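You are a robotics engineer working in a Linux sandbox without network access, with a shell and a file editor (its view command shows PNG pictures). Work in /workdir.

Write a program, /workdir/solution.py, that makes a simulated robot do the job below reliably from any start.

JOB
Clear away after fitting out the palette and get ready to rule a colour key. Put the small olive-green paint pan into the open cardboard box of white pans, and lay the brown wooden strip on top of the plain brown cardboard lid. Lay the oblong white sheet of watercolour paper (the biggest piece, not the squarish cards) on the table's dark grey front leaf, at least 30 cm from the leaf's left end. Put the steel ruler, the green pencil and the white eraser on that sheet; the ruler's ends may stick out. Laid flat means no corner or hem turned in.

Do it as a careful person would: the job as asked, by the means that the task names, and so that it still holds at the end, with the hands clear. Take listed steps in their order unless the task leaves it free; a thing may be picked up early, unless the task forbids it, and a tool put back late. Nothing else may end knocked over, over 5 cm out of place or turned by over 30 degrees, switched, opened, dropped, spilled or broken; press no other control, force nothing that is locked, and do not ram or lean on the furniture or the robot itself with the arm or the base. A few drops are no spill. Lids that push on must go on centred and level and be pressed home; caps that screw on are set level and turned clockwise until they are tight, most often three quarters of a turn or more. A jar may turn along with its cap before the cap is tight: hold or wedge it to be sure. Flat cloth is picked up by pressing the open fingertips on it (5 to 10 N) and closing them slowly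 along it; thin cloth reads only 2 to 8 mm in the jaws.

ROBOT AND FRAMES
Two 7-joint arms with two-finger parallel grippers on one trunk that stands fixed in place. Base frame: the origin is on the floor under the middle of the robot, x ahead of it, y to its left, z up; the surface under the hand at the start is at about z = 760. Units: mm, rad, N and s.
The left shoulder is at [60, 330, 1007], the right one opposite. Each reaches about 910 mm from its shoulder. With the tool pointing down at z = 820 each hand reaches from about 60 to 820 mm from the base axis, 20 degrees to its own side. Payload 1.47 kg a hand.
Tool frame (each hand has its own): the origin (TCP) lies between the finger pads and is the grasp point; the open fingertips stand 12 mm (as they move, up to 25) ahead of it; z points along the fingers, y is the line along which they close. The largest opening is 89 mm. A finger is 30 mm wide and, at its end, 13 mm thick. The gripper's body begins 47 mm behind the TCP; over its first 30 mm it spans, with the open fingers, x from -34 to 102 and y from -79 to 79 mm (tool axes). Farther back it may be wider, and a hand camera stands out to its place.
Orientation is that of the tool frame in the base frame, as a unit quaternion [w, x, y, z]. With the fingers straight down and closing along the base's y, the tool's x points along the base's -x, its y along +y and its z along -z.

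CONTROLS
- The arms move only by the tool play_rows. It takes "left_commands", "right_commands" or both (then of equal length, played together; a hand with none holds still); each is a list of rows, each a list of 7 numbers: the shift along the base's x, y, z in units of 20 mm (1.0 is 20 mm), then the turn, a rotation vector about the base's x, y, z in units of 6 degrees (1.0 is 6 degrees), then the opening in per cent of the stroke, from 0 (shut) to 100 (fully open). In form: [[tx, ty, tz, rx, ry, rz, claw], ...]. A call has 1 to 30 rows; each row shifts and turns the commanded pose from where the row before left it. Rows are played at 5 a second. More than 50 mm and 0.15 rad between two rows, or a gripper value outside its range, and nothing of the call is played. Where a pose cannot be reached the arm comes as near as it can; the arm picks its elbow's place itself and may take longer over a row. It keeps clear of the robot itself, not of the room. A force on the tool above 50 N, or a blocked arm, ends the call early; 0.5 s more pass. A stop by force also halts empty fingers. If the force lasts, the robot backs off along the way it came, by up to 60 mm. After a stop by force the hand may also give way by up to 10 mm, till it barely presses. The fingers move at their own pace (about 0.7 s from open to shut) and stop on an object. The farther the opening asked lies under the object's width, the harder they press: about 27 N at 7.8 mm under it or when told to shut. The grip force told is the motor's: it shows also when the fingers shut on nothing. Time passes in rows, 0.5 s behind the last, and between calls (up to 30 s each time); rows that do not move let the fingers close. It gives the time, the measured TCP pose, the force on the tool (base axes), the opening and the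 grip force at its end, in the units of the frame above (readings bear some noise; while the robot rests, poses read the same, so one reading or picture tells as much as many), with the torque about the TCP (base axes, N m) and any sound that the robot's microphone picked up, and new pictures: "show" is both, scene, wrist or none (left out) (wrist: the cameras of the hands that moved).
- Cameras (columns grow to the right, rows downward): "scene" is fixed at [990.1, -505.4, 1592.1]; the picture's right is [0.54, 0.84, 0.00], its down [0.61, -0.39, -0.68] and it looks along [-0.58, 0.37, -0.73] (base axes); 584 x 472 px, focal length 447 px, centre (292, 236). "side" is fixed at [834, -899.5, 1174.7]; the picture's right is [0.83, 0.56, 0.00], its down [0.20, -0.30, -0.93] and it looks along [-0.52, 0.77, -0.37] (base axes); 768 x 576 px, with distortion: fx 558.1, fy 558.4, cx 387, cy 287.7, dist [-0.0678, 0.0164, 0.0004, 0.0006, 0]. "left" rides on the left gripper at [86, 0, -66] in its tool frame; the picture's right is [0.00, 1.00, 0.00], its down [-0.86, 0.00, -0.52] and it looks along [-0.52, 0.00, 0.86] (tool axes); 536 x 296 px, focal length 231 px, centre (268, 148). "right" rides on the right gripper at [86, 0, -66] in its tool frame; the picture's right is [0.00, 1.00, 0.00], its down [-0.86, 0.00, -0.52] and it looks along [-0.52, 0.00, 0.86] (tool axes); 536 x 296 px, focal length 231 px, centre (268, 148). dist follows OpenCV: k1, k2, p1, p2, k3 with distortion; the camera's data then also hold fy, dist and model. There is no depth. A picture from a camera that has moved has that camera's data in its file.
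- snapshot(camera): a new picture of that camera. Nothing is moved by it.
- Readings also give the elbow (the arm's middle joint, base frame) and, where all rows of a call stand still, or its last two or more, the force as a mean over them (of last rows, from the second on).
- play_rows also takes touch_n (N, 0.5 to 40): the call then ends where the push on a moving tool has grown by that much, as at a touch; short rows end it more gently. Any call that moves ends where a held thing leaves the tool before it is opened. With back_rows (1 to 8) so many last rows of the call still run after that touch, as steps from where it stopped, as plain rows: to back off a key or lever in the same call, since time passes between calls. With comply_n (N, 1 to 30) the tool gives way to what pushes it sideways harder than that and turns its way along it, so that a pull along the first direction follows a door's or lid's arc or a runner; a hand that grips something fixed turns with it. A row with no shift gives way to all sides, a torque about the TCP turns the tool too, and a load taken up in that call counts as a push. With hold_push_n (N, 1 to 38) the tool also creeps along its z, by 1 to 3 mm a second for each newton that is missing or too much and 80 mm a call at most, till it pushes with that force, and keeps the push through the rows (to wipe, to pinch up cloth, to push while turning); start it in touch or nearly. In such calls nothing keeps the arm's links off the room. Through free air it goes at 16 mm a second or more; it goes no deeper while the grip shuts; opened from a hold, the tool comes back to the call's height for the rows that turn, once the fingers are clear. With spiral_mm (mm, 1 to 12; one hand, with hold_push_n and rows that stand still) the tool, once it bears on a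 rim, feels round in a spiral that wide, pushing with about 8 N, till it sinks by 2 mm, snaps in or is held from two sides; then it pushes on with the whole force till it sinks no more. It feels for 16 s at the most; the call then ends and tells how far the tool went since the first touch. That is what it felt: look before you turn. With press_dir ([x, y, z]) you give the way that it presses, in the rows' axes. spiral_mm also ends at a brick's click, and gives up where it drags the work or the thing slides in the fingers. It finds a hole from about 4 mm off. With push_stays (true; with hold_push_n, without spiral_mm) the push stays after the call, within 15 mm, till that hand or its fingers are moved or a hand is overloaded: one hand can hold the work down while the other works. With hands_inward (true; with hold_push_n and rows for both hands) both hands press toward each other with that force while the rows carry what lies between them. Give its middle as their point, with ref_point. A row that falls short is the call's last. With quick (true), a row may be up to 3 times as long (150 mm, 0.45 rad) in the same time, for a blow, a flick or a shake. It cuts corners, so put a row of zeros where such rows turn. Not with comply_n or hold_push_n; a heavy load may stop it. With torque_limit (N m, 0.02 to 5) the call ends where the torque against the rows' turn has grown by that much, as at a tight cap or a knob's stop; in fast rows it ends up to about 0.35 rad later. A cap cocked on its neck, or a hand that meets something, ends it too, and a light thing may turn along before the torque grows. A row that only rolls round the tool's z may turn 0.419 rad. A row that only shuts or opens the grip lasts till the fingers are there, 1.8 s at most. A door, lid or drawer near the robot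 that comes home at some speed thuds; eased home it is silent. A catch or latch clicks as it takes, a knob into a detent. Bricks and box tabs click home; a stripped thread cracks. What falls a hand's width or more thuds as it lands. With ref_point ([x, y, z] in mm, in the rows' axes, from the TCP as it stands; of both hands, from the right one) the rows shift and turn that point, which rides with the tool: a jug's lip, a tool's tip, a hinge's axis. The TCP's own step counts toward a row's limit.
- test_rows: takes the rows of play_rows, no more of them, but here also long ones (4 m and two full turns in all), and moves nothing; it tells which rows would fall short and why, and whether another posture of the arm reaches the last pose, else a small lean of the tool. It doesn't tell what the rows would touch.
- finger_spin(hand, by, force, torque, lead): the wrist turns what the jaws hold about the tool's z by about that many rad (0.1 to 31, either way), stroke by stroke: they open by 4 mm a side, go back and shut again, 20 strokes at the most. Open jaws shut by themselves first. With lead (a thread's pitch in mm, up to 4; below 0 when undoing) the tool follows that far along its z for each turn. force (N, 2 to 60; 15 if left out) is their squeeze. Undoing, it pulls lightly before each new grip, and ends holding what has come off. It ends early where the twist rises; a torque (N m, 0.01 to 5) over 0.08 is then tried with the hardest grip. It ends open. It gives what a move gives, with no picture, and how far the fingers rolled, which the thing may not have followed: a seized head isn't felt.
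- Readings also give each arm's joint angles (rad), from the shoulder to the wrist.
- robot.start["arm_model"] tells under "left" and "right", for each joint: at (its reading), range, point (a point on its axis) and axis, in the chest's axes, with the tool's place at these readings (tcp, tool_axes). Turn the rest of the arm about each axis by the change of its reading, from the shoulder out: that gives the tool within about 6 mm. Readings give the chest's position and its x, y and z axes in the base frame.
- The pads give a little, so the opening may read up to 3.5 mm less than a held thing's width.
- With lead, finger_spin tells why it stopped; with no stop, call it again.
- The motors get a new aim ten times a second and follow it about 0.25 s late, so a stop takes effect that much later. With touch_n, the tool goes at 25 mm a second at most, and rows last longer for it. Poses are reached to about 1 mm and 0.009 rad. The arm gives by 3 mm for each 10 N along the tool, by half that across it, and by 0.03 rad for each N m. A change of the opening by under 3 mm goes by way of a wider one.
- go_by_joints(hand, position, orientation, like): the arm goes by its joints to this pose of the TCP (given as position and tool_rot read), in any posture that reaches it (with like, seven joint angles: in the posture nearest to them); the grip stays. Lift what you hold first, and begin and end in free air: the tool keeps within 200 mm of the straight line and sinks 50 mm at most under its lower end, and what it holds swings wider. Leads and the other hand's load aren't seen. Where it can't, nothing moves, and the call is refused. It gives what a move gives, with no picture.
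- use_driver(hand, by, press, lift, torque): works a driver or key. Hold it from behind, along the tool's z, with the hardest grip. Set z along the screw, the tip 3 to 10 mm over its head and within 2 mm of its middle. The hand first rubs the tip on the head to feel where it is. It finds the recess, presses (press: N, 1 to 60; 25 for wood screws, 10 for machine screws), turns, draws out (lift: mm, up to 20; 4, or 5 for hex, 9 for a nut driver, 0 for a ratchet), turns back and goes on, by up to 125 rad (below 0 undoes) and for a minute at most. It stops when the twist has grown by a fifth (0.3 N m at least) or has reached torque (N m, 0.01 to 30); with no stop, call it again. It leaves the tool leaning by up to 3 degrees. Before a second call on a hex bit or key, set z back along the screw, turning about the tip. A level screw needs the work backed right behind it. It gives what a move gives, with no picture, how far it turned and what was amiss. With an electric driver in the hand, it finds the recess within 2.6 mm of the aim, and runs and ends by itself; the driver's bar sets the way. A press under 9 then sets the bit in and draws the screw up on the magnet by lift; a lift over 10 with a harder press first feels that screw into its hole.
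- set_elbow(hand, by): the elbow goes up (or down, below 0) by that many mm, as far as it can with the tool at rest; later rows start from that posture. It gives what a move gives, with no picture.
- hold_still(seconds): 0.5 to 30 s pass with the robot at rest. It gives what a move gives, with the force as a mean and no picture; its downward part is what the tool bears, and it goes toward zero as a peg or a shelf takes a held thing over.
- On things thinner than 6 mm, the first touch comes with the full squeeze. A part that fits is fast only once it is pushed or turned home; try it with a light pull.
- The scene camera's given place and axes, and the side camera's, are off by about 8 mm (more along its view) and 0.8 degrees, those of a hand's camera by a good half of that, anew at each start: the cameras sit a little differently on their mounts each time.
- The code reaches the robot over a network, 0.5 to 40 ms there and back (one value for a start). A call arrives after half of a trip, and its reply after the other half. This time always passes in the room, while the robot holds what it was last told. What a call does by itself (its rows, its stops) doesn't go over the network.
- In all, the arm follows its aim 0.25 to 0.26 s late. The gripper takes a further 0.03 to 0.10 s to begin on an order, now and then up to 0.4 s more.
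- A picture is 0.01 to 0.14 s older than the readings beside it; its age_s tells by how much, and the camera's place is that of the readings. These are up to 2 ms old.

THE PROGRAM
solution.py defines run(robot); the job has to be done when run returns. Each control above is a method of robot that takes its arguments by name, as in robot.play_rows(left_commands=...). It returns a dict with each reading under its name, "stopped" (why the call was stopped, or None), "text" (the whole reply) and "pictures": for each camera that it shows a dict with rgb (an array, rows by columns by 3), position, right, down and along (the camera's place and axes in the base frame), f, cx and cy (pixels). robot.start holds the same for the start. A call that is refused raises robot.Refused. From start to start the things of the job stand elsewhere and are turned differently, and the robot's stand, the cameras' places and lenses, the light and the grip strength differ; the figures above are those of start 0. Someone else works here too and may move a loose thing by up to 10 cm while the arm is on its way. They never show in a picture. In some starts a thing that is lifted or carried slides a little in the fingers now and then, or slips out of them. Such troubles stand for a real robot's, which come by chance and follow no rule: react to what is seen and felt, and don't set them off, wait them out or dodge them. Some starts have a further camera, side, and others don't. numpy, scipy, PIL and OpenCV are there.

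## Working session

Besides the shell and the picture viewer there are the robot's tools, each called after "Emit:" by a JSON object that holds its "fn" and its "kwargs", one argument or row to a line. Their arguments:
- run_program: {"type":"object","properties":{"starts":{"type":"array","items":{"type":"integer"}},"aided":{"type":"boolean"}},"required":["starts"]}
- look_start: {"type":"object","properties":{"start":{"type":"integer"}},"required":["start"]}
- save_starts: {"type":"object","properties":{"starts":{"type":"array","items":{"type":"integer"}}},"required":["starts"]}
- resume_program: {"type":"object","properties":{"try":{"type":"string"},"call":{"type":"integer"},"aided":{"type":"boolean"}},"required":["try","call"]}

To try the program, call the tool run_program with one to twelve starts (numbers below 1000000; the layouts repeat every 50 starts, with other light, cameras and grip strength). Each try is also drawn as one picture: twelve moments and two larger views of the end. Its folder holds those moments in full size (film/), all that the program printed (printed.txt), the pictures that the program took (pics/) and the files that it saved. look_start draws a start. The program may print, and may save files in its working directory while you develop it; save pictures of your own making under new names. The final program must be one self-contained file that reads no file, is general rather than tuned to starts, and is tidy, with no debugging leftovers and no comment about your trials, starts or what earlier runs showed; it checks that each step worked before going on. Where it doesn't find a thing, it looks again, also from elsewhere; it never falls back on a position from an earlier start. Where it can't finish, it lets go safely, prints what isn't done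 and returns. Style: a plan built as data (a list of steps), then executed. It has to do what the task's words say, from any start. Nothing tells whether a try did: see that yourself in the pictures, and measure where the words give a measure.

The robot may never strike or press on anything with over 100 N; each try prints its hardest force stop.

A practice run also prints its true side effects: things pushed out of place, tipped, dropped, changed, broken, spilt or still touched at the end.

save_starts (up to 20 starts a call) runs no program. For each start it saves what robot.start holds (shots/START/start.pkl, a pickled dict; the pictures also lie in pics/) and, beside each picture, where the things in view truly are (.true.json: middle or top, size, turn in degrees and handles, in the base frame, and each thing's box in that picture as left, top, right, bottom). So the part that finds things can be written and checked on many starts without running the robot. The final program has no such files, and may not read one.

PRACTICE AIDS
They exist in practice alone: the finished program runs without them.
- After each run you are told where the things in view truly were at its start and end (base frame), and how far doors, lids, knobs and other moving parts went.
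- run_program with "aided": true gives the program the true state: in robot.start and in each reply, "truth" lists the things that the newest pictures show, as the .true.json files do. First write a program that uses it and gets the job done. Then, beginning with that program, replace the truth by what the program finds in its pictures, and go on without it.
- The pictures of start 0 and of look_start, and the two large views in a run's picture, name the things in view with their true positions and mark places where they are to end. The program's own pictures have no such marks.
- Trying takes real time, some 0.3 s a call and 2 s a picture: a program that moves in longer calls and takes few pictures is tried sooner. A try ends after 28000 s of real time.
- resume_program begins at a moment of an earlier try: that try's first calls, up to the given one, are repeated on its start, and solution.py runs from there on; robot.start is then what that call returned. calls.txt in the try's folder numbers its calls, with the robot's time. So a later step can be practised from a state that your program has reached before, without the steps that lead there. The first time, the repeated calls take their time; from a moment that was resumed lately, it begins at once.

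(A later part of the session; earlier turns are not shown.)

View /workdir/pics/m.png

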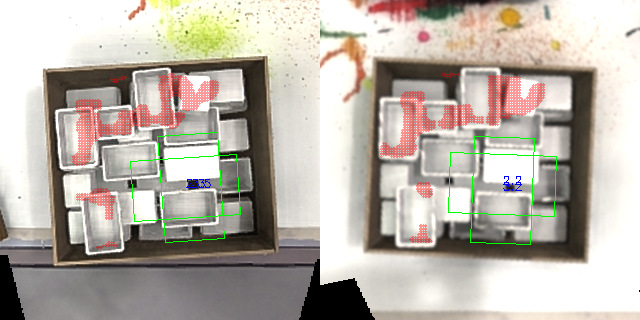

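```bash
cd /workdir && ls && wc -l src/*.py && cat src/head.py src/things.py src/cam.py src/see.py
```

```text
exp
mounts.pkl
pics
runs
shots
solution.py
src
start0
tools
  172 src/bench.py
  106 src/cam.py
   46 src/dev.py
  142 src/find.py
  178 src/hand.py
   24 src/head.py
  183 src/plan.py
   41 src/see.py
   89 src/things.py
  157 src/work.py
 1138 total
"""Clears away after fitting out the palette and sets up a sheet for ruling a colour key.

The hand cameras survey the table; each thing is then looked at from straight above before it is
handled, and each step of PLAN is checked by eye before the next. Units: mm, rad, N; base frame.
"""
import itertools
from collections import Counter
from dataclasses import dataclass, replace

import cv2
import numpy as np
from scipy.optimize import least_squares
from scipy.spatial.transform import Rotation

TABLE_Z = 760.0
TABLE_BOUNDS = (230, 960, -820, 900)     # x and y range in which the table is looked for


class Trouble(Exception):
    """A step did not go as meant; it can be tried again."""


class Slipped(Trouble):
    """What a hand held is no longer in its fingers."""
# ------------------------------------------------------------------ things and places

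@dataclass(frozen=True)
class Kind:
    """What a thing is like. Colours are (lightness, redness, yellowness) over the leaf's."""
    name: str
    length: float
    width: float
    height: float
    colour: tuple
    spread: tuple
    filling: tuple = None     # colour and spread of what an open box holds
    bands: tuple = None       # (place along it, step in redness) where its colour changes
    shadowed: bool = False    # always lighter than what is next to it, if only by its shadow
    tip_gap: float = 2.0      # how far the fingertips are raised from a touch before they grip it
    least_lean: float = 0.0   # a very thin thing is gripped with the corners of leaning fingers

    @property
    def size(self):
        return np.array([self.length, self.width])

    @property
    def look_from(self):
        """The least distance from which a hand camera sees all of it between the fingers."""
        return max(150.0, (np.linalg.norm(self.size) / 2 + 10) / 0.46)


LEAF = Kind("front leaf", 1500, 256, 0, (0.0, 0.0, 0.0), (0.25, 0.04, 0.04))
PAN = Kind("olive pan", 30, 19, 10, (-0.1, -0.05, 0.31), (0.55, 0.07, 0.11))
BOX = Kind("box of pans", 112, 98, 34, (-0.4, 0.14, 0.33), (0.7, 0.11, 0.17),
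           filling=((0.1, 0.0, 0.06), (0.7, 0.07, 0.1)))
STRIP = Kind("wooden strip", 108, 15, 10, (-0.05, 0.21, 0.57), (0.45, 0.08, 0.12))
LID = Kind("cardboard lid", 118, 104, 20, (0.1, 0.12, 0.31), (0.35, 0.06, 0.08))
SHEET = Kind("sheet", 180, 125, 0.5, (0.72, 0.02, 0.09), (0.3, 0.05, 0.06))
RULER = Kind("ruler", 315, 30, 2, (0.6, -0.01, 0.025), (0.28, 0.05, 0.055), tip_gap=-0.5, least_lean=0.26)
PENCIL = Kind("pencil", 173, 7.5, 5, (-0.2, -0.48, 0.24), (0.7, 0.26, 0.18), tip_gap=-0.5,
              bands=((-86.7, 1.0), (-76.2, -1.0), (-63.0, -1.0), (70.3, 1.5)))
ERASER = Kind("eraser", 62, 22, 12, (0.7, 0.02, 0.08), (0.32, 0.06, 0.08), shadowed=True, tip_gap=2.5)
GRIPPABLE = (RULER, PENCIL, STRIP, ERASER, PAN)
THINGS = (BOX, LID, SHEET, *GRIPPABLE)


def direction(angle):
    return np.array([np.cos(angle), np.sin(angle)])


def wrap(angle, period=2 * np.pi):
    return (angle + period / 2) % period - period / 2


@dataclass(frozen=True)
class Pose:
    """Where an oblong lies: its middle, the way of its long axis and the level of its foot."""
    x: float
    y: float
    angle: float
    z: float = TABLE_Z

    @property
    def xy(self):
        return np.array([self.x, self.y])

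    @property
    def axes(self):
        return np.array([direction(self.angle), direction(self.angle + np.pi / 2)])

    def to_world(self, local):
        return self.xy + np.asarray(local) @ self.axes

    def offset(self, along=0.0, across=0.0, turn=0.0, up=0.0):
        return Pose(*self.to_world([along, across]), self.angle + turn, self.z + up)

    def corners(self, size):
        return self.to_world(np.array([(1, 1), (-1, 1), (-1, -1), (1, -1)]) * size / 2)

    def points(self, size, spacing=8):
        """Points all over an oblong of that size."""
        ticks = [np.linspace(-side / 2, side / 2, int(side / spacing) + 2) for side in size]
        return self.to_world(np.dstack(np.meshgrid(*ticks)).reshape(-1, 2))

    def swept(self, size, target, turn):
        """Points all over the ground that an oblong covers on its way to the target."""
        return np.concatenate([Pose(*(self.xy + part * (target.xy - self.xy)), self.angle + part * turn).points(size)
                               for part in np.linspace(0, 1, 12)])

    def gap(self, size, points):
        """How far each point lies outside an oblong of that size (below 0: inside it)."""
        beyond = abs((np.asarray(points) - self.xy) @ self.axes.T) - np.asarray(size) / 2
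        return np.linalg.norm(np.maximum(beyond, 0), axis=-1) + np.minimum(beyond.max(-1), 0)
# ------------------------------------------------------------------ pictures

class Shot:
    """One hand-camera picture.

    `mount` is the camera's correction: a turn and a shift. `hidden` lists the corner points of
    whatever stands in the way of the view: the fingers and their load.
    """

    def __init__(self, picture, mount, hidden):
        self.mount = mount
        self.given_at = np.array(picture["position"], float)
        self.given_axes = np.array([picture[k] for k in ("right", "down", "along")], float)
        self.f, self.centre = picture["f"], np.array([picture["cx"], picture["cy"]]) - 0.5
        self.log = np.log(np.asarray(picture["rgb"], np.float32) + 6)
        self.leaf_colour = None
        clear = np.ones(self.log.shape[:2], np.float32)
        for corners in hidden:
            cv2.fillConvexPoly(clear, cv2.convexHull(np.int32(self.pixels(corners).clip(-9999, 9999))), 0)
        self.clear = cv2.erode(clear, np.ones((11, 11)))

    def frame(self):
        axes = Rotation.from_rotvec(self.mount[:3]).as_matrix() @ self.given_axes
        return self.given_at + self.mount[3:] @ self.given_axes, axes

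    def pixels(self, points):
        at, axes = self.frame()
        p = (points - at) @ axes.T
        return p[..., :2] / np.maximum(p[..., 2:], 1e-3) * self.f + self.centre

    def rays(self, pixels):
        """The camera's place, and each pixel's sideways run per mm of descent."""
        at, axes = self.frame()
        d = np.c_[(pixels - self.centre) / self.f, np.ones(len(pixels))] @ axes
        return at, d[:, :2] / -d[:, 2:]

    def from_above(self, grid, z):
        """Log colours of the level plane at z, and how well each cell is seen (0: not)."""
        points = np.dstack([grid, np.full(grid.shape[:2], z)])
        uv = self.pixels(points).astype(np.float32)
        colour = cv2.remap(self.log, uv, None, cv2.INTER_CUBIC, borderMode=cv2.BORDER_REPLICATE)
        seen = cv2.remap(self.clear, uv, None, cv2.INTER_LINEAR) > 0.99
        offset = points - self.frame()[0]
        steep = -offset[..., 2] / np.linalg.norm(offset, axis=2)
        return colour, (seen * (steep > 0.55) * steep ** 3).astype(np.float32)


def make_grid(x0, x1, y0, y1, cell):
    return np.dstack(np.meshgrid(np.arange(x0, x1, cell), np.arange(y0, y1, cell), indexing="ij"))


def match_patches(a, b, grid, tops):
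    """Pixels that show the same spots of the table in the shots a and b."""
    (grey_a, seen_a), (grey_b, seen_b) = tops
    half, reach, cell = 9, 12, grid[1, 0, 0] - grid[0, 0, 0]
    room = cv2.erode((seen_a & seen_b).astype(np.uint8), np.ones((2 * half + 9,) * 2), borderValue=0)
    edge = half + reach
    room[:edge] = room[-edge:] = room[:, :edge] = room[:, -edge:] = 0
    corners = cv2.goodFeaturesToTrack(grey_a, 150, 0.002, 12, mask=room, blockSize=9) if room.any() else None
    pairs = []
    for j, i in [] if corners is None else corners.reshape(-1, 2).astype(int):
        fit = cv2.matchTemplate(grey_b[i - edge:i + edge + 1, j - edge:j + edge + 1],
                                grey_a[i - half:i + half + 1, j - half:j + half + 1], cv2.TM_CCOEFF_NORMED)
        m, n = np.unravel_index(fit.argmax(), fit.shape)
        if fit[m, n] < 0.88 or min(m, n) == 0 or max(m, n) == 2 * reach:
            continue
        dm, dn = np.gradient(fit[m - 1:m + 2, n - 1:n + 2].astype(float))
        mixed = np.gradient(dm, axis=1)[1, 1]
        bend = np.array([[dm[2, 1] - dm[0, 1], mixed], [mixed, dn[1, 2] - dn[1, 0]]])
        if np.linalg.eigvalsh(bend).max() < -0.008:
            shift = np.array([m, n]) - reach - np.linalg.solve(bend, [dm[1, 1], dn[1, 1]])
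            pairs.append([[*grid[i, j], TABLE_Z], [*(grid[i, j] + shift * cell), TABLE_Z]])
    pairs = np.array(pairs).reshape(-1, 2, 3)
    return a.pixels(pairs[:, 0]), b.pixels(pairs[:, 1])


def calibrate(shots, mounts):
    """Adjusts the cameras' mounts so that overlapping shots agree on the table top."""
    grid = make_grid(280, 1000, -720, 720, 1.5)
    tops = [(cv2.GaussianBlur(np.exp(c.mean(2) / 2), (0, 0), 0.8), w > 0)
            for c, w in (s.from_above(grid, TABLE_Z) for s in shots)]
    links = [(shots[i], shots[j], *match_patches(shots[i], shots[j], grid, (tops[i], tops[j])))
             for i, j in itertools.combinations(range(len(shots)), 2)]
    links = [link for link in links if len(link[2])]
    spread = np.tile([0.008] * 3 + [4.0] * 3, len(mounts))

    def misfit(x, tolerance):
        for mount, values in zip(mounts, (x * spread).reshape(-1, 6)):
            mount[:] = values
        errors = []
        for a, b, in_a, in_b in links:
            (at_a, run_a), (at_b, run_b) = a.rays(in_a), b.rays(in_b)
            gap = (at_a[:2] + run_a * (at_a[2] - TABLE_Z - 1)) - (at_b[:2] + run_b * (at_b[2] - TABLE_Z - 1))
            parallax = run_a - run_b
            size = np.linalg.norm(parallax, axis=1) + 1e-6
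            along = (gap * parallax).sum(1) / size / np.hypot(1, 1.5 * size)
            across = (gap[:, 0] * parallax[:, 1] - gap[:, 1] * parallax[:, 0]) / size
            e = np.c_[along, across] / tolerance
            r2 = (e ** 2).sum(1, keepdims=True) + 1e-9
            errors.append((e * np.sqrt(np.log1p(r2) / r2)).ravel())
        return np.concatenate(errors + [x])

    x = np.concatenate(mounts) / spread
    for tolerance in (4.0, 1.5, 0.7):
        x = least_squares(misfit, x, args=(tolerance,), max_nfev=25).x
    misfit(x, 1.0)
class ColourChart:
    """A coarse map of the table's colours, by which each shot's exposure and cast are told."""

    def __init__(self):
        self.grid = make_grid(280, 960, -720, 720, 5.0)
        self.colour = np.full((*self.grid.shape[:2], 3), np.nan)

    def balance(self, shot):
        """Gives the shot the colour that the leaf has in it, and notes what is new on the table."""
        colour, weight = shot.from_above(self.grid, TABLE_Z)
        usable = (weight > 0) & (colour.max(2) < np.log(250))
        shared = usable & ~np.isnan(self.colour[..., 0])
        if shared.sum() > 50:
            shot.leaf_colour = np.median((colour - self.colour)[shared], 0)
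        else:
            nearest = usable & (abs(self.grid[..., 0] - 440) < 60)
            shot.leaf_colour = np.median(colour[nearest] if nearest.any() else shot.log.reshape(-1, 3), 0)
        colour = colour - shot.leaf_colour
        new = usable & ~(abs(colour - self.colour).max(2) < 0.35)
        self.colour[new] = colour[new]


class TopView:
    """Shots merged into one map of a level plane, in (lightness, redness, yellowness)."""

    OPPONENT = np.float32([[1 / 3, 1 / 3, 1 / 3], [1, -1, 0], [0.5, 0.5, -1]])

    def __init__(self, shots, z, bounds, cell):
        self.grid, self.cell = make_grid(*bounds, cell), cell
        total = np.zeros((*self.grid.shape[:2], 3), np.float32)
        weights = np.zeros(self.grid.shape[:2], np.float32)
        for shot in shots:
            colour, weight = shot.from_above(self.grid, z)
            total += (colour - shot.leaf_colour) * weight[..., None] ** 2
            weights += weight ** 2
        self.seen = weights > 0
        self.colour = (total / np.maximum(weights, 1e-9)[..., None]) @ self.OPPONENT.T


def around(pose, radius):
    return pose.x - radius, pose.x + radius, pose.y - radius, pose.y + radius
```

```bash
cd /workdir && cat src/find.py src/hand.py
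```

```text
# ------------------------------------------------------------------ finding things

def likeness(colours, mean, spread):
    d2 = (((colours - np.float32(mean)) / np.float32(spread)) ** 2).sum(-1)
    return 1 / (1 + (d2 / 1.5) ** 2)


class Matcher:
    """Scores how well an oblong of one kind fits a top view. Poses are rows of (x, y, angle).

    The outlines of the `others`, given as (kind, pose), hardly count as the oblong's own.
    """

    def __init__(self, view, kind, others=()):
        self.view, self.kind = view, kind
        body = kind.bands[-1][0] - kind.bands[-2][0] if kind.bands else kind.length
        self.half = np.array([body, kind.width]) / 2
        rim = likeness(view.colour, kind.colour, kind.spread)
        inner = likeness(view.colour, *kind.filling) if kind.filling else rim
        self.layers = np.dstack([view.colour * np.float32([1, 2, 2]), rim])
        taken = sum((pose.gap(other.size, view.grid) < 0 for other, pose in others), np.zeros(view.seen.shape))
        self.cover = np.dstack([inner * view.seen, view.seen, taken]).astype(np.float32)

    def sample(self, image, poses, local):
        c, s = np.cos(poses[:, 2:]), np.sin(poses[:, 2:])
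        x, y = ((poses[:, :2] - self.view.grid[0, 0]) / self.view.cell).T[..., None]
        u, v = local.T / self.view.cell
        return cv2.remap(image, np.float32(y + u * s + v * c), np.float32(x + u * c - v * s), cv2.INTER_LINEAR)

    def fill(self, poses):
        """The likeness of the oblong's inside, and the share of it that is in view."""
        span = self.half - min(10, self.half[1] * 0.55)
        rows = np.linspace(-1, 1, 3 if self.kind.width < 50 else 6)
        local = np.array([(u, v) for u in np.linspace(-1, 1, 7) for v in rows]) * span
        like, seen, _ = self.sample(self.cover, poses, local).mean(1).T
        return like / (seen + 1e-3), seen

    def edges(self, poses, reach, count):
        """At `count` points a side: how well the outline parts the kind's colour from another."""
        along = np.linspace(-0.85, 0.85, count)
        normals = np.repeat([(1, 0), (-1, 0), (0, 1), (0, -1)], count, axis=0)
        points = (normals + np.tile(along, 4)[:, None] * (normals == 0)) * self.half
        inner, outer = points - normals * np.minimum(reach, self.half * 0.6), points + normals * reach
        inside, outside = (self.sample(self.layers, poses, p) for p in (inner, outer))
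        within, without = (self.sample(self.cover, poses, p) for p in (inner, outer))
        step = np.linalg.norm(inside[..., :3] - outside[..., :3], axis=-1)
        if self.kind.shadowed:
            step = np.maximum(inside[..., 0] - outside[..., 0], 0)
        edge = step / (step + 0.15) * (0.3 + 0.7 * inside[..., 3])
        if self.kind.colour[0] < 0.5:     # only white things are met on their own colour
            edge *= 1 - 0.7 * outside[..., 3]
        edge *= 1 - 0.6 * np.minimum(abs(within[..., 2] - without[..., 2]), 1)
        return np.where(within[..., 1] * without[..., 1] > 0.99, edge, np.nan)

    def score(self, poses, reach, count):
        scores = []
        for part in np.array_split(poses, len(poses) // 20000 + 1):
            like, seen = self.fill(part)
            sides = np.nan_to_num(self.edges(part, reach, count), nan=0.2).reshape(-1, 4, count).mean(2)
            scores.append(like / (1 / (sides + 0.02)).mean(1) * np.minimum(1, seen / 0.7))
        return np.concatenate(scores)

    def refine(self, pose):
        steps = np.array(list(itertools.product(range(-2, 3), repeat=3))) / (1, 1, self.half.max())
        for size, reach in ((2.5, 4.0), (1.2, 2.5), (0.6, 2.0), (0.3, 2.0)):
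            for _ in range(4):
                trials = pose + steps * size
                scores = self.score(trials, reach, 16)
                if scores.max() <= scores[len(steps) // 2]:
                    break
                pose = trials[scores.argmax()]
        return float(self.score(pose[None], 3.0, 16)[0]), self.by_bands(pose) if self.kind.bands else pose

    def by_bands(self, pose):
        """The pose of the whole of a banded thing, from that of its body."""
        shifts = np.arange(-20, 20, 0.25)
        tries = np.array([(*(pose[:2] + shift * direction(pose[2])), pose[2] + flip)
                          for flip in (0, np.pi) for shift in shifts])
        strip = np.array([(u, v) for u in (0.5, 1.5, 2.5, 3.5) for v in (-1.5, 0, 1.5)])

        def redness(place, way):
            return self.sample(self.layers, tries, strip * way + (place, 0))[..., 1].mean(1)

        return tries[sum(step * (redness(at, 1) - redness(at, -1)) for at, step in self.kind.bands).argmax()]

    def search(self, allowed):
        """The best fits whose middles lie in the allowed cells, as (score, pose), best first."""
        step = 3 * self.view.cell if self.kind.shadowed else float(np.clip(self.half[1] / 2, 3, 6))
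        every = max(1, round(step / self.view.cell))
        size = max(1, round(self.half[1] / self.view.cell))
        likely = (cv2.blur(self.cover[..., 0], (size, size)) > 0.25) & allowed
        if self.kind.filling:
            likely &= cv2.blur(self.layers[..., 3] * self.view.seen, (3 * size, 3 * size)) > 0.02
        spots = self.view.grid[::every, ::every][likely[::every, ::every]]
        if not len(spots):
            return []
        angles = np.arange(0, np.pi, min(0.26, 1.3 * step / np.linalg.norm(self.half)))
        poses = np.c_[np.repeat(spots, len(angles), axis=0), np.tile(angles, len(spots))]
        scores = self.score(poses, step, 4)
        fits = []
        while len(fits) < 8 and scores.max() > 0.03:
            best = poses[scores.argmax()]
            fits.append(self.refine(best))
            close = np.linalg.norm(poses[:, :2] - best[:2], axis=1) < 4 * step
            scores[close & (abs(wrap(poses[:, 2] - best[2], np.pi)) < 0.5)] = 0
        return sorted(fits, key=lambda fit: -fit[0])


def find_leaf(shots):
    """The leaf's pose, with its long axis pointing to the robot's left."""
    view = TopView(shots, TABLE_Z, TABLE_BOUNDS, 1.5)
    matcher = Matcher(view, LEAF)
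    window = tuple(int(side / view.cell) for side in LEAF.size)
    cover = cv2.blur(matcher.cover[..., 0], window, borderType=cv2.BORDER_CONSTANT)
    x, y = view.grid[np.unravel_index(cover.argmax(), cover.shape)]
    poses = np.array([(x + dx, y + dy, np.pi / 2 + turn) for dx in range(-40, 41, 4)
                      for dy in range(-80, 81, 4) for turn in np.arange(-0.06, 0.061, 0.006)])
    score, pose = matcher.refine(poses[matcher.score(poses, 5.0, 16).argmax()])
    if score < 0.15:
        raise Trouble("the front leaf is not to be seen")
    return Pose(*pose)


def outline_in(shot, kind, pose):
    """How plainly the shot shows each point of the thing's outline there (NaN: hidden)."""
    view = TopView([shot], pose.z + kind.height, around(pose, kind.length / 2 + kind.width / 2 + 10), 1.0)
    return Matcher(view, kind).edges(np.array([(pose.x, pose.y, pose.angle)]), 3.5, 16)[0]


def high_parts(shots, kind, pose, above):
    """The points of what a box holds that stand higher than the level `above`, by parallax."""
    grid = make_grid(*around(pose, kind.length * 0.7), 0.8)
    levels = np.arange(pose.z + 2, pose.z + kind.height + 3, 2.0)
    misfits = []
    for z in levels:
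        greys = [shot.from_above(grid, z)[0].mean(2) for shot in shots]
        details = [grey - cv2.GaussianBlur(grey, (0, 0), 5) for grey in greys]
        misfits.append(cv2.GaussianBlur(np.var(details, axis=0), (0, 0), 3))
    misfits = np.array(misfits)
    high = misfits[levels > above + 3].min(0) + 0.001 < 0.7 * misfits[levels < above].min(0)
    high = cv2.morphologyEx(np.uint8(high), cv2.MORPH_OPEN, np.ones((4, 4))) > 0
    return grid[high & (pose.gap(kind.size, grid) < -7)]
# ------------------------------------------------------------------ the hands

OPEN = 89.0                                   # the widest opening
FINGER = np.array([30.0, 13.0])               # a finger's width and thickness
CAMERA_IN_TOOL = np.array([86.0, 0.0, -66.0])
TRAVEL_Z = TABLE_Z + 76                       # of the tool's centre: clears all that lies about
TOUCH = 3.0                                   # the push that counts as a touch


def fingertip(opening):
    """How far the fingertips stand ahead of the tool's centre."""
    return float(np.interp(opening, (0, 15, 30, 40, 50, 70, 89), (24.3, 25.5, 25, 24.1, 23, 18.7, 12.3)))


@dataclass(frozen=True)
class Station:
    """A pose of the tool: its centre, the way to its camera's side and its fingers' lean that way."""
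    x: float
    y: float
    z: float
    heading: float
    lean: float

    @staticmethod
    def of_camera(x, y, z, heading, lean):
        turned = Station(0, 0, 0, heading, lean).rotation.apply(CAMERA_IN_TOOL)
        return Station(*(np.array([x, y, z]) - turned), heading, lean)

    @staticmethod
    def touching(spot, heading, lean, opening):
        """The station at which the fingertips touch a surface on both sides of the spot."""
        drop = fingertip(opening) * np.cos(lean) + FINGER[0] / 2 * np.sin(lean)
        return Station(spot.x, spot.y, spot.z + drop, heading, lean)

    @property
    def at(self):
        return np.array([self.x, self.y, self.z])

    @property
    def rotation(self):
        return Rotation.from_euler("ZYX", [self.heading, -self.lean, np.pi])

    def raised(self, by):
        return replace(self, z=self.z + by)

    def lifted(self):
        return replace(self, z=max(self.z, TRAVEL_Z))

    def carried(self, origin, target, turn):
        """Where the tool is once it has taken a thing from origin to target, turning it so."""
        local = origin.axes @ (self.at[:2] - origin.xy)
        x, y = replace(target, angle=origin.angle + turn).to_world(local)
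        return Station(x, y, self.z + target.z - origin.z, self.heading + turn, self.lean)


class Hand:
    """One arm with its gripper and camera."""

    def __init__(self, robot, side):
        self.robot, self.side, self.reading = robot, side, robot.start
        self.shoulder = np.add(robot.start["chest position"], robot.start["arm_model"][side]["point"][0])
        self.mount = np.zeros(6)
        self.grip = OPEN
        self.load = None       # the kind that is held, and its middle's offset along the heading
        self.heading = self.bearing(self.read("position"))

    def read(self, name):
        return self.reading[f"{self.side}_{name}"]

    def bearing(self, point):
        return np.arctan2(point[1] - self.shoulder[1], point[0] - self.shoulder[0])

    def natural(self, heading, point):
        """Of the headings a full turn apart, that which twists the wrist least at this point."""
        return self.bearing(point) + wrap(heading - self.bearing(point))

    def strain(self, station):
        """A cost that grows as the station nears the limits of the arm's reach or the wrist's turn."""
        fingers = np.append(np.sin(station.lean) * direction(station.heading), -np.cos(station.lean))
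        wrist = station.at - 247 * fingers - self.shoulder
        along = wrist @ fingers
        stretch = np.hypot(along, np.linalg.norm(wrist - along * fingers) - 76)
        twist = abs(station.heading - self.bearing(station.at))
        return ((max(0, stretch - 580) / 25) ** 2 + (max(0, 220 - stretch) / 40) ** 2 + stretch / 1000
                + (max(0, twist - 1.9) / 0.4) ** 2 + twist / 10)

    @property
    def rotation(self):
        return Rotation.from_quat(np.roll(self.read("tool_rot"), -1))

    def here(self):
        x, y, z = self.rotation.apply([1, 0, 0])
        self.heading += wrap(np.arctan2(y, x) - self.heading)
        return Station(*self.read("position"), self.heading, np.arcsin(z))

    def row(self, shift=(0, 0, 0), turn=(0, 0, 0)):
        return [float(v) for v in (*np.divide(shift, 20), *np.degrees(turn) / 6, self.grip / OPEN * 100)]

    def rows(self, stations, step=40.0, turn=0.13):
        """Rows that lead through the stations in straight lines."""
        rows, last, rotation = [], self.here(), self.rotation
        for goal in stations:
            swing = np.array([goal.heading - last.heading, goal.lean - last.lean])
            count = int(np.ceil(max(np.linalg.norm(goal.at - last.at) / step, np.linalg.norm(swing) / turn)))
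            for i in range(1, count + 1):
                after = Station(0, 0, 0, *(swing * i / count + (last.heading, last.lean))).rotation
                rows.append(self.row((goal.at - last.at) / count, (after * rotation.inv()).as_rotvec()))
                rotation = after
            last = goal
        return rows

    def route(self, goal, start=None):
        """The stations on the way to the goal: up, across and down."""
        return [(start or self.here()).lifted(), goal.lifted(), goal]

    def reaches(self, stations):
        for turn in (0.6, 1.5):
            rows = self.rows(stations, step=2000, turn=turn)
            if len(rows) <= 30:
                return "fall short" not in self.robot.test_rows(**{f"{self.side}_commands": rows})["text"]
        return False

    def play(self, rows, **options):
        """Plays the rows; returns why they were stopped, if they were."""
        for first in range(0, len(rows), 30):
            part = rows[first:first + 30]
            self.reading = self.robot.play_rows(**{f"{self.side}_commands": part}, **options)
            if self.reading["stopped"]:
                break
            self.heading += sum(np.radians(row[5] * 6) for row in part)
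        self.here()
        if self.load and not self.holds(self.load[0]):
            kind, self.load = self.load[0], None
            raise Slipped(f"the {kind.name} slipped out of the fingers")
        return self.reading["stopped"]

    def go(self, stations):
        pace = (30.0, 0.11) if self.load else (40.0, 0.13)
        stopped = self.play(self.rows(stations, *pace) + [self.row()] * 2)
        if stopped:
            raise Trouble(f"the {self.side} arm was stopped: {stopped}")

    def rise(self):
        self.go([self.here().lifted()])

    def feel_down(self, goal, beyond=6):
        """Lowers the tool till it touches; returns how far above the goal that was (None: no touch)."""
        here = self.here()
        if np.linalg.norm((goal.at - here.at)[:2]) > 8:
            raise Trouble(f"the {self.side} arm fell short")
        slow = round((8 + beyond) / 1.5)
        rows = self.rows([replace(goal, z=here.z - 3), goal.raised(8)], step=4)
        rows += [self.row((0, 0, -(8 + beyond) / slow))] * slow + [self.row()]
        return self.here().z - goal.z if self.play(rows, touch_n=TOUCH) else None

    def nudge_up(self, by):
        self.play([self.row((0, 0, by))])

    def set_grip(self, opening):
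        self.grip = float(np.clip(opening, 0, OPEN))
        self.play([self.row()] * 3)

    def holds(self, kind):
        return -3.5 < self.read("opening") - kind.width < 2.5

    def shot(self, reading=None):
        """The hand camera's picture in that reading, or a new one."""
        pictures = (reading or self.robot.snapshot(camera=self.side))["pictures"]
        half, tip = self.read("opening") / 2, fingertip(self.read("opening"))
        finger = np.array([(x, half + y, tip + z) for x in (-15, 15)
                           for y, z in ((-1, 0), (7, 0), (14, -17), (28, -60), (-2, -60))])
        hidden = [self.rotation.apply(finger * (1, side, 1)) + self.read("position") for side in (1, -1)]
        if self.load:
            kind, offset = self.load
            here = self.here()
            corners = Pose(here.x, here.y, here.heading).offset(offset).corners(kind.size + (16, 8))
            hidden.append(np.array([(*xy, here.z - 22 + z) for xy in corners for z in (-10, kind.height + 4)]))
        return Shot(pictures[self.side], self.mount, hidden)
```

```bash
cd /workdir && cat src/bench.py src/work.py
```

```text
# ------------------------------------------------------------------ what is known of the table

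# Camera places (x, y, z, heading, lean) of the left and the right hand that together see the table.
SURVEY = (((500, 540, 1140, 0, 0.38), (500, -520, 1140, 0, 0.38)),
          ((720, 330, 1110, 0, 0.54), (720, -400, 1110, 0, 0.54)),
          ((620, 90, 1060, -1.22, 0.49), (480, -220, 1140, 0, 0.38)),
          ((480, 230, 1140, 0, 0.38), (700, -150, 1060, 1.22, 0.49)))
REST = {"left": Station(380, 500, 1020, 0, 0.17), "right": Station(380, -500, 1020, 0, 0.17)}
SURE, LIKELY = 0.3, 0.15      # scores of a fit that is believed, and of one worth a closer look


class Bench:
    """The two hands, and where they last saw each thing."""

    def __init__(self, robot):
        self.robot = robot
        self.hands = [Hand(robot, side) for side in ("left", "right")]
        self.chart = ColourChart()
        self.leaf = None
        self.poses, self.outlines = {}, {}
        self.snags = []            # spots where the fingers or their load met something unseen
        self.working = set(self.hands)
        self.latest = None         # the last close shot, as long as nothing was touched since

    def use(self, hand):
        """Makes room for this hand (None: for neither) by sending the other to rest."""
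        for other in self.hands:
            if other is not hand and other in self.working:
                other.go(other.route(REST[other.side]))
        self.working = {hand}

    def survey(self):
        """Shots of the whole table, by both hands."""
        first = self.leaf is None
        shots = [hand.shot(hand.reading) for hand in self.hands if first and hand.reading is self.robot.start]
        self.working, self.latest = set(self.hands), None
        for places in SURVEY:
            rows = [hand.rows(hand.route(Station.of_camera(*place))) for hand, place in zip(self.hands, places)]
            count = max(map(len, rows)) + 2
            left, right = (r + [hand.row()] * (count - len(r)) for hand, r in zip(self.hands, rows))
            for i in range(0, count, 30):
                reading = self.robot.play_rows(left_commands=left[i:i + 30], right_commands=right[i:i + 30],
                                               show="wrist" if i + 30 >= count else "none")
            for hand, place in zip(self.hands, places):
                hand.reading, hand.heading = reading, place[3]
                shots.append(hand.shot(reading))
        if first:
            calibrate(shots, [hand.mount for hand in self.hands])
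        for shot in shots:
            self.chart.balance(shot)
        if first:
            self.leaf = find_leaf(shots)
        return shots

    def take_stock(self):
        shots = self.survey()
        for kind in THINGS:
            fits = self.sight(kind, shots, TABLE_Z, TABLE_BOUNDS, 1.5)
            if fits:
                self.poses[kind] = fits[0][1]

    def sight(self, kind, shots, level, bounds, cell):
        """Where the shots may show the thing lying at that level: (score, pose), best first."""
        view = TopView(shots, level + kind.height, bounds, cell)
        on_table = (view.grid - self.leaf.xy) @ self.leaf.axes[1] < LEAF.width / 2
        others = [known for known in self.poses.items() if kind.shadowed and known[0] is not kind]
        fits = Matcher(view, kind, others).search(on_table)
        return [(score, Pose(*pose, level)) for score, pose in fits if score > LIKELY]

    def look(self, hand):
        shot = hand.shot()
        self.chart.balance(shot)
        return shot

    def look_down(self, x, y, z):
        """A shot from that camera place, by the hand that gets there most easily."""
        def cost(choice):
            hand, station = choice
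            return (hand.strain(station) + 6 * abs(station.lean - 0.47) + 0.2 * abs(station.heading - hand.heading)
                    + 0.5 * (hand not in self.working))

        hand, station = min(((hand, Station.of_camera(x, y, z, hand.bearing((x, y)) + twist, lean))
                             for hand in self.hands for twist in np.linspace(-2.4, 2.4, 13)
                             for lean in (0.3, 0.38, 0.47, 0.55, 0.63, 0.72)), key=cost)
        self.use(hand)
        hand.grip = OPEN
        hand.go(hand.route(station))
        return self.look(hand)

    def look_aside(self, side):
        """A shot from a little to one side of the latest."""
        return self.look_down(*(self.latest.frame()[0] + (-25, 40 * side, 0)))

    def guesses(self, kind):
        """Rough places where the thing may lie, from ever wider looks."""
        if kind in self.poses:
            last = self.poses[kind]
            yield last
            shot = self.look_down(last.x, last.y, TABLE_Z + 380)
            yield from (pose for _, pose in self.sight(kind, [shot], TABLE_Z, around(last, 400), 1.5)[:2])
        yield from (pose for _, pose in self.sight(kind, self.survey(), TABLE_Z, TABLE_BOUNDS, 1.5)[:3])

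    def sees_well(self, kind, pose):
        """Whether the latest shot is a close one from above that place."""
        if self.latest is None:
            return False
        offset = self.latest.frame()[0] - (pose.x, pose.y, pose.z + kind.height)
        slant = 0.12 if kind.height > 15 else 0.22
        return 0.85 < offset[2] / kind.look_from < 1.4 and np.linalg.norm(offset[:2]) < slant * offset[2]

    def over(self, support, kind, pose):
        """Whether a small thing at that pose has its middle over the support."""
        return (kind.width < 50 and support in self.poses
                and self.poses[support].gap(support.size, pose.xy) < 0)

    def level_at(self, kind, pose):
        """The level of what the thing lies on, if it lies there."""
        if self.over(LID, kind, pose):
            return self.poses[LID].z + LID.height
        if self.over(BOX, kind, pose):
            return self.poses[BOX].z + BOX.height - kind.height
        return TABLE_Z

    def triangulate(self, kind, pose):
        """The pose with its level measured, by a second shot from beside the latest."""
        shots = [self.latest, self.look_aside(1)]
        fits = self.sight(kind, shots[1:], pose.z, around(pose, kind.length / 2 + 30), 1.0)
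        if not fits:
            return pose
        runs = [(seen.xy - at[:2]) / (at[2] - pose.z - kind.height)
                for seen, (at, _) in zip((pose, fits[0][1]), (shot.frame() for shot in shots))]
        rise = (pose.xy - fits[0][1].xy) @ (runs[0] - runs[1]) / ((runs[0] - runs[1]) ** 2).sum()
        return Pose(*(pose.xy - runs[0] * rise), pose.angle, pose.z + rise)

    def locate(self, kind):
        """Looks at the thing from close by, wherever it now is, and notes its pose."""
        for pose in self.guesses(kind):
            for _ in range(4):
                pose = replace(pose, z=self.level_at(kind, pose))
                if not self.sees_well(kind, pose):
                    self.latest = self.look_down(pose.x, pose.y, pose.z + kind.height + kind.look_from)
                fits = self.sight(kind, [self.latest], pose.z, around(pose, kind.length / 2 + 120), 1.0)
                if not fits:
                    break
                score, pose = fits[0]
                if self.sees_well(kind, pose) and pose.z == self.level_at(kind, pose):
                    if score < SURE:
                        break
                    if self.over(BOX, kind, pose):
                        pose = self.triangulate(kind, pose)
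                    self.poses[kind], self.outlines[kind] = pose, outline_in(self.latest, kind, pose)
                    return pose
        raise Trouble(f"the {kind.name} is not to be seen")

    def confirm(self, kind, hand):
        """Makes sure, by what the hand sees of its outline, that the thing has not been moved."""
        pairs = np.c_[outline_in(self.look(hand), kind, self.poses[kind]), self.outlines[kind]]
        pairs = pairs[~np.isnan(pairs).any(1)]
        if len(pairs) >= 6 and pairs[:, 0].mean() + 0.1 < 0.6 * (pairs[:, 1].mean() + 0.1):
            raise Trouble(f"the {kind.name} is no longer where it was seen")

    def room(self, points, but):
        """How near the points come to any known thing but those named."""
        return min((pose.gap(kind.size, points).min() for kind, pose in self.poses.items() if kind not in but),
                   default=np.inf)

    def in_the_way(self, points, within, but):
        return [kind for kind, pose in self.poses.items()
                if kind not in but and pose.gap(kind.size, points).min() < within]

    def snag_cost(self, xy):
        return sum(4.0 for snag in self.snags if np.linalg.norm(snag - xy) < 12)
# ------------------------------------------------------------------ handling

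@dataclass(frozen=True)
class Transfer:
    """A way to take a thing to a target pose."""
    hand: Hand
    opening: float
    offset: float       # of the thing's middle from the fingers, along the heading
    pick: Station
    place: Station
    target: Pose


def grasps(bench, kind):
    """Ways to grip the thing where it lies: (cost, hand, opening, offset, station)."""
    pose = bench.poses[kind]
    span = np.clip(kind.length / 2 - 14, 0, 50)
    beneath = [other for other, at in bench.poses.items() if at.gap(other.size, pose.xy) < 0 or other is SHEET]
    for along in np.unique(np.linspace(-span, span, 9).round()):
        spot = pose.offset(along)
        room = bench.room(spot.points((FINGER[0] + 6, kind.width), 4), but=beneath)
        opening = kind.width + 2 * np.clip(room - FINGER[1] - 2, 3.5, 7)
        cost = abs(along) / 25 + max(0, FINGER[1] + 9 - room) / 2 + bench.snag_cost(spot.xy)
        for hand, way, more in itertools.product(bench.hands, (1, -1), np.arange(0, 0.71, 0.1)):
            if kind.least_lean + more < 0.72:
                heading = hand.natural(pose.angle + (way < 0) * np.pi, spot.xy)
                station = Station.touching(spot, heading, kind.least_lean + more, opening)
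                yield cost + 4 * more + hand.strain(station), hand, opening, -way * along, station


def plan_transfer(bench, kind, targets):
    """The easiest transfer to one of the targets, given as (cost, pose), that is within reach."""
    origin, options = bench.poses[kind], []
    for cost, hand, opening, offset, pick in sorted(grasps(bench, kind), key=lambda grasp: grasp[0])[:150]:
        for (target_cost, target), flip in itertools.product(targets, (-np.pi, 0, np.pi)):
            turn = wrap(target.angle - origin.angle, np.pi) + flip
            place = pick.carried(origin, target, turn)
            options.append((cost + target_cost + hand.strain(place) + abs(turn) / 5,
                            Transfer(hand, opening, offset, pick, place, target)))
    for _, way in sorted(options, key=lambda option: option[0])[:40]:
        if way.hand.reaches(way.hand.route(way.pick) + way.hand.route(way.place, way.pick)):
            return way
    raise Trouble(f"the {kind.name} or its place is out of reach")


def pick_up(bench, kind, way):
    hand = way.hand
    hand.grip = way.opening
    hand.go(hand.route(way.pick.raised(kind.height + 22)))
    bench.confirm(kind, hand)
    higher = hand.feel_down(way.pick)
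    if higher is not None and higher > 5.5:
        bench.snags.append(way.pick.at[:2])
        raise Trouble(f"the fingers met something beside the {kind.name}")
    hand.nudge_up(kind.tip_gap)
    hand.set_grip(kind.width - 8)
    if not hand.holds(kind):
        raise Trouble(f"the fingers missed the {kind.name}")
    hand.load = kind, way.offset


def carry_z(bench, kind, way):
    """The tool's height on the way: low over the leaf, on which only small things lie."""
    turn = way.place.heading - way.pick.heading
    ground = bench.poses[kind].swept(kind.size + (20, 2 * FINGER[1]), way.target, turn)
    if ((bench.leaf.xy - ground) @ bench.leaf.axes[1]).max() < LEAF.width / 2:
        return max(way.pick.z, way.place.z) + 24
    return max(TRAVEL_Z, max(way.pick.z, way.place.z) + 24)


def put_down(bench, kind, way, support):
    hand = way.hand
    if support:
        bench.confirm(support, hand)
    place = way.place.raised(max(kind.tip_gap, 0))
    higher = hand.feel_down(place, beyond=22 if support is BOX else 6)
    if higher is None:
        raise Trouble(f"there is nothing under the {kind.name}")
    if higher > 6.5:
        bench.snags.append(way.target.xy)
        raise Trouble(f"the {kind.name} met something on its way down")
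    hand.load = None
    bench.poses[kind] = way.target


def let_go(hand):
    """Opens the fingers a little and draws them up."""
    hand.load = None
    hand.nudge_up(0.5)
    hand.set_grip(hand.read("opening") + 7)
    hand.rise()


def transfer(bench, kind, targets, support=None):
    """Takes the thing to one of the targets; if it can't be put down there, lays it back."""
    way = plan_transfer(bench, kind, targets)
    hand, z = way.hand, carry_z(bench, kind, way)
    bench.use(hand)
    bench.latest = None
    try:
        pick_up(bench, kind, way)
        hand.go([replace(hand.here(), z=z), replace(way.place, z=z)])
        put_down(bench, kind, way, support)
    except Slipped:
        here = hand.here()
        bench.poses[kind] = Pose(here.x, here.y, here.heading)
        raise
    except Trouble:
        if hand.load:
            hand.go([replace(hand.here(), z=z), replace(way.pick, z=z)])
            hand.feel_down(way.pick)
        raise
    finally:
        let_go(hand)


def lay_aside(bench, kind, needed):
    """Moves the thing to the nearest free place on the leaf that is clear of the needed points."""
    origin, spots = bench.poses[kind], []
    for along, across, turn in itertools.product(range(-600, 700, 30), range(-90, 91, 30), range(4)):
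        spot = bench.leaf.offset(along, across, turn * np.pi / 4)
        if (bench.leaf.gap(LEAF.size, spot.corners(kind.size)).max() < -35
                and spot.gap(kind.size, needed).min() > 35 and bench.room(spot.points(kind.size), [kind]) > 35):
            spots.append((np.linalg.norm(spot.xy - origin.xy) / 100 + bench.snag_cost(spot.xy), spot))
    transfer(bench, kind, sorted(spots, key=lambda spot: spot[0])[:16])
    bench.locate(kind)


def drag(bench, kind, target):
    """Presses the open fingertips on a flat thing and slides it to the target."""
    origin, opening, options = bench.poses[kind], 70.0, []
    turn = wrap(target.angle - origin.angle, np.pi)
    for hand, way, back, lean in itertools.product(bench.hands, (1, -1), (0, 12, 24), np.arange(0, 0.6, 0.1)):
        spot = origin.offset(across=-way * back)
        start = Station.touching(spot, hand.natural(origin.angle + way * np.pi / 2, spot.xy), lean, opening)
        end = start.carried(origin, target, turn)
        options.append((hand.strain(start) + hand.strain(end) + 4 * lean + back / 20, hand, start, end))
    for _, hand, start, end in sorted(options, key=lambda option: option[0])[:20]:
        if hand.reaches(hand.route(start) + [end, end.lifted()]):
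            break
    else:
        raise Trouble(f"the {kind.name} or its place is out of reach")
    bench.use(hand)
    bench.latest, hand.grip = None, opening
    try:
        hand.go(hand.route(start.raised(45)))
        bench.confirm(kind, hand)
        higher = hand.feel_down(start)
        if higher is None or higher > 6:
            raise Trouble(f"the fingertips did not land on the {kind.name}")
        rows = hand.rows([end.raised(higher)], step=10, turn=0.03)
        stopped = hand.play(rows + [hand.row()] * 2, hold_push_n=5, press_dir=[0, 0, -1])
        bench.poses[kind] = Pose(*(target.xy + (hand.here().at - end.at)[:2]), target.angle)
        if stopped:
            raise Trouble(f"sliding the {kind.name} was stopped: {stopped}")
    finally:
        hand.rise()
```

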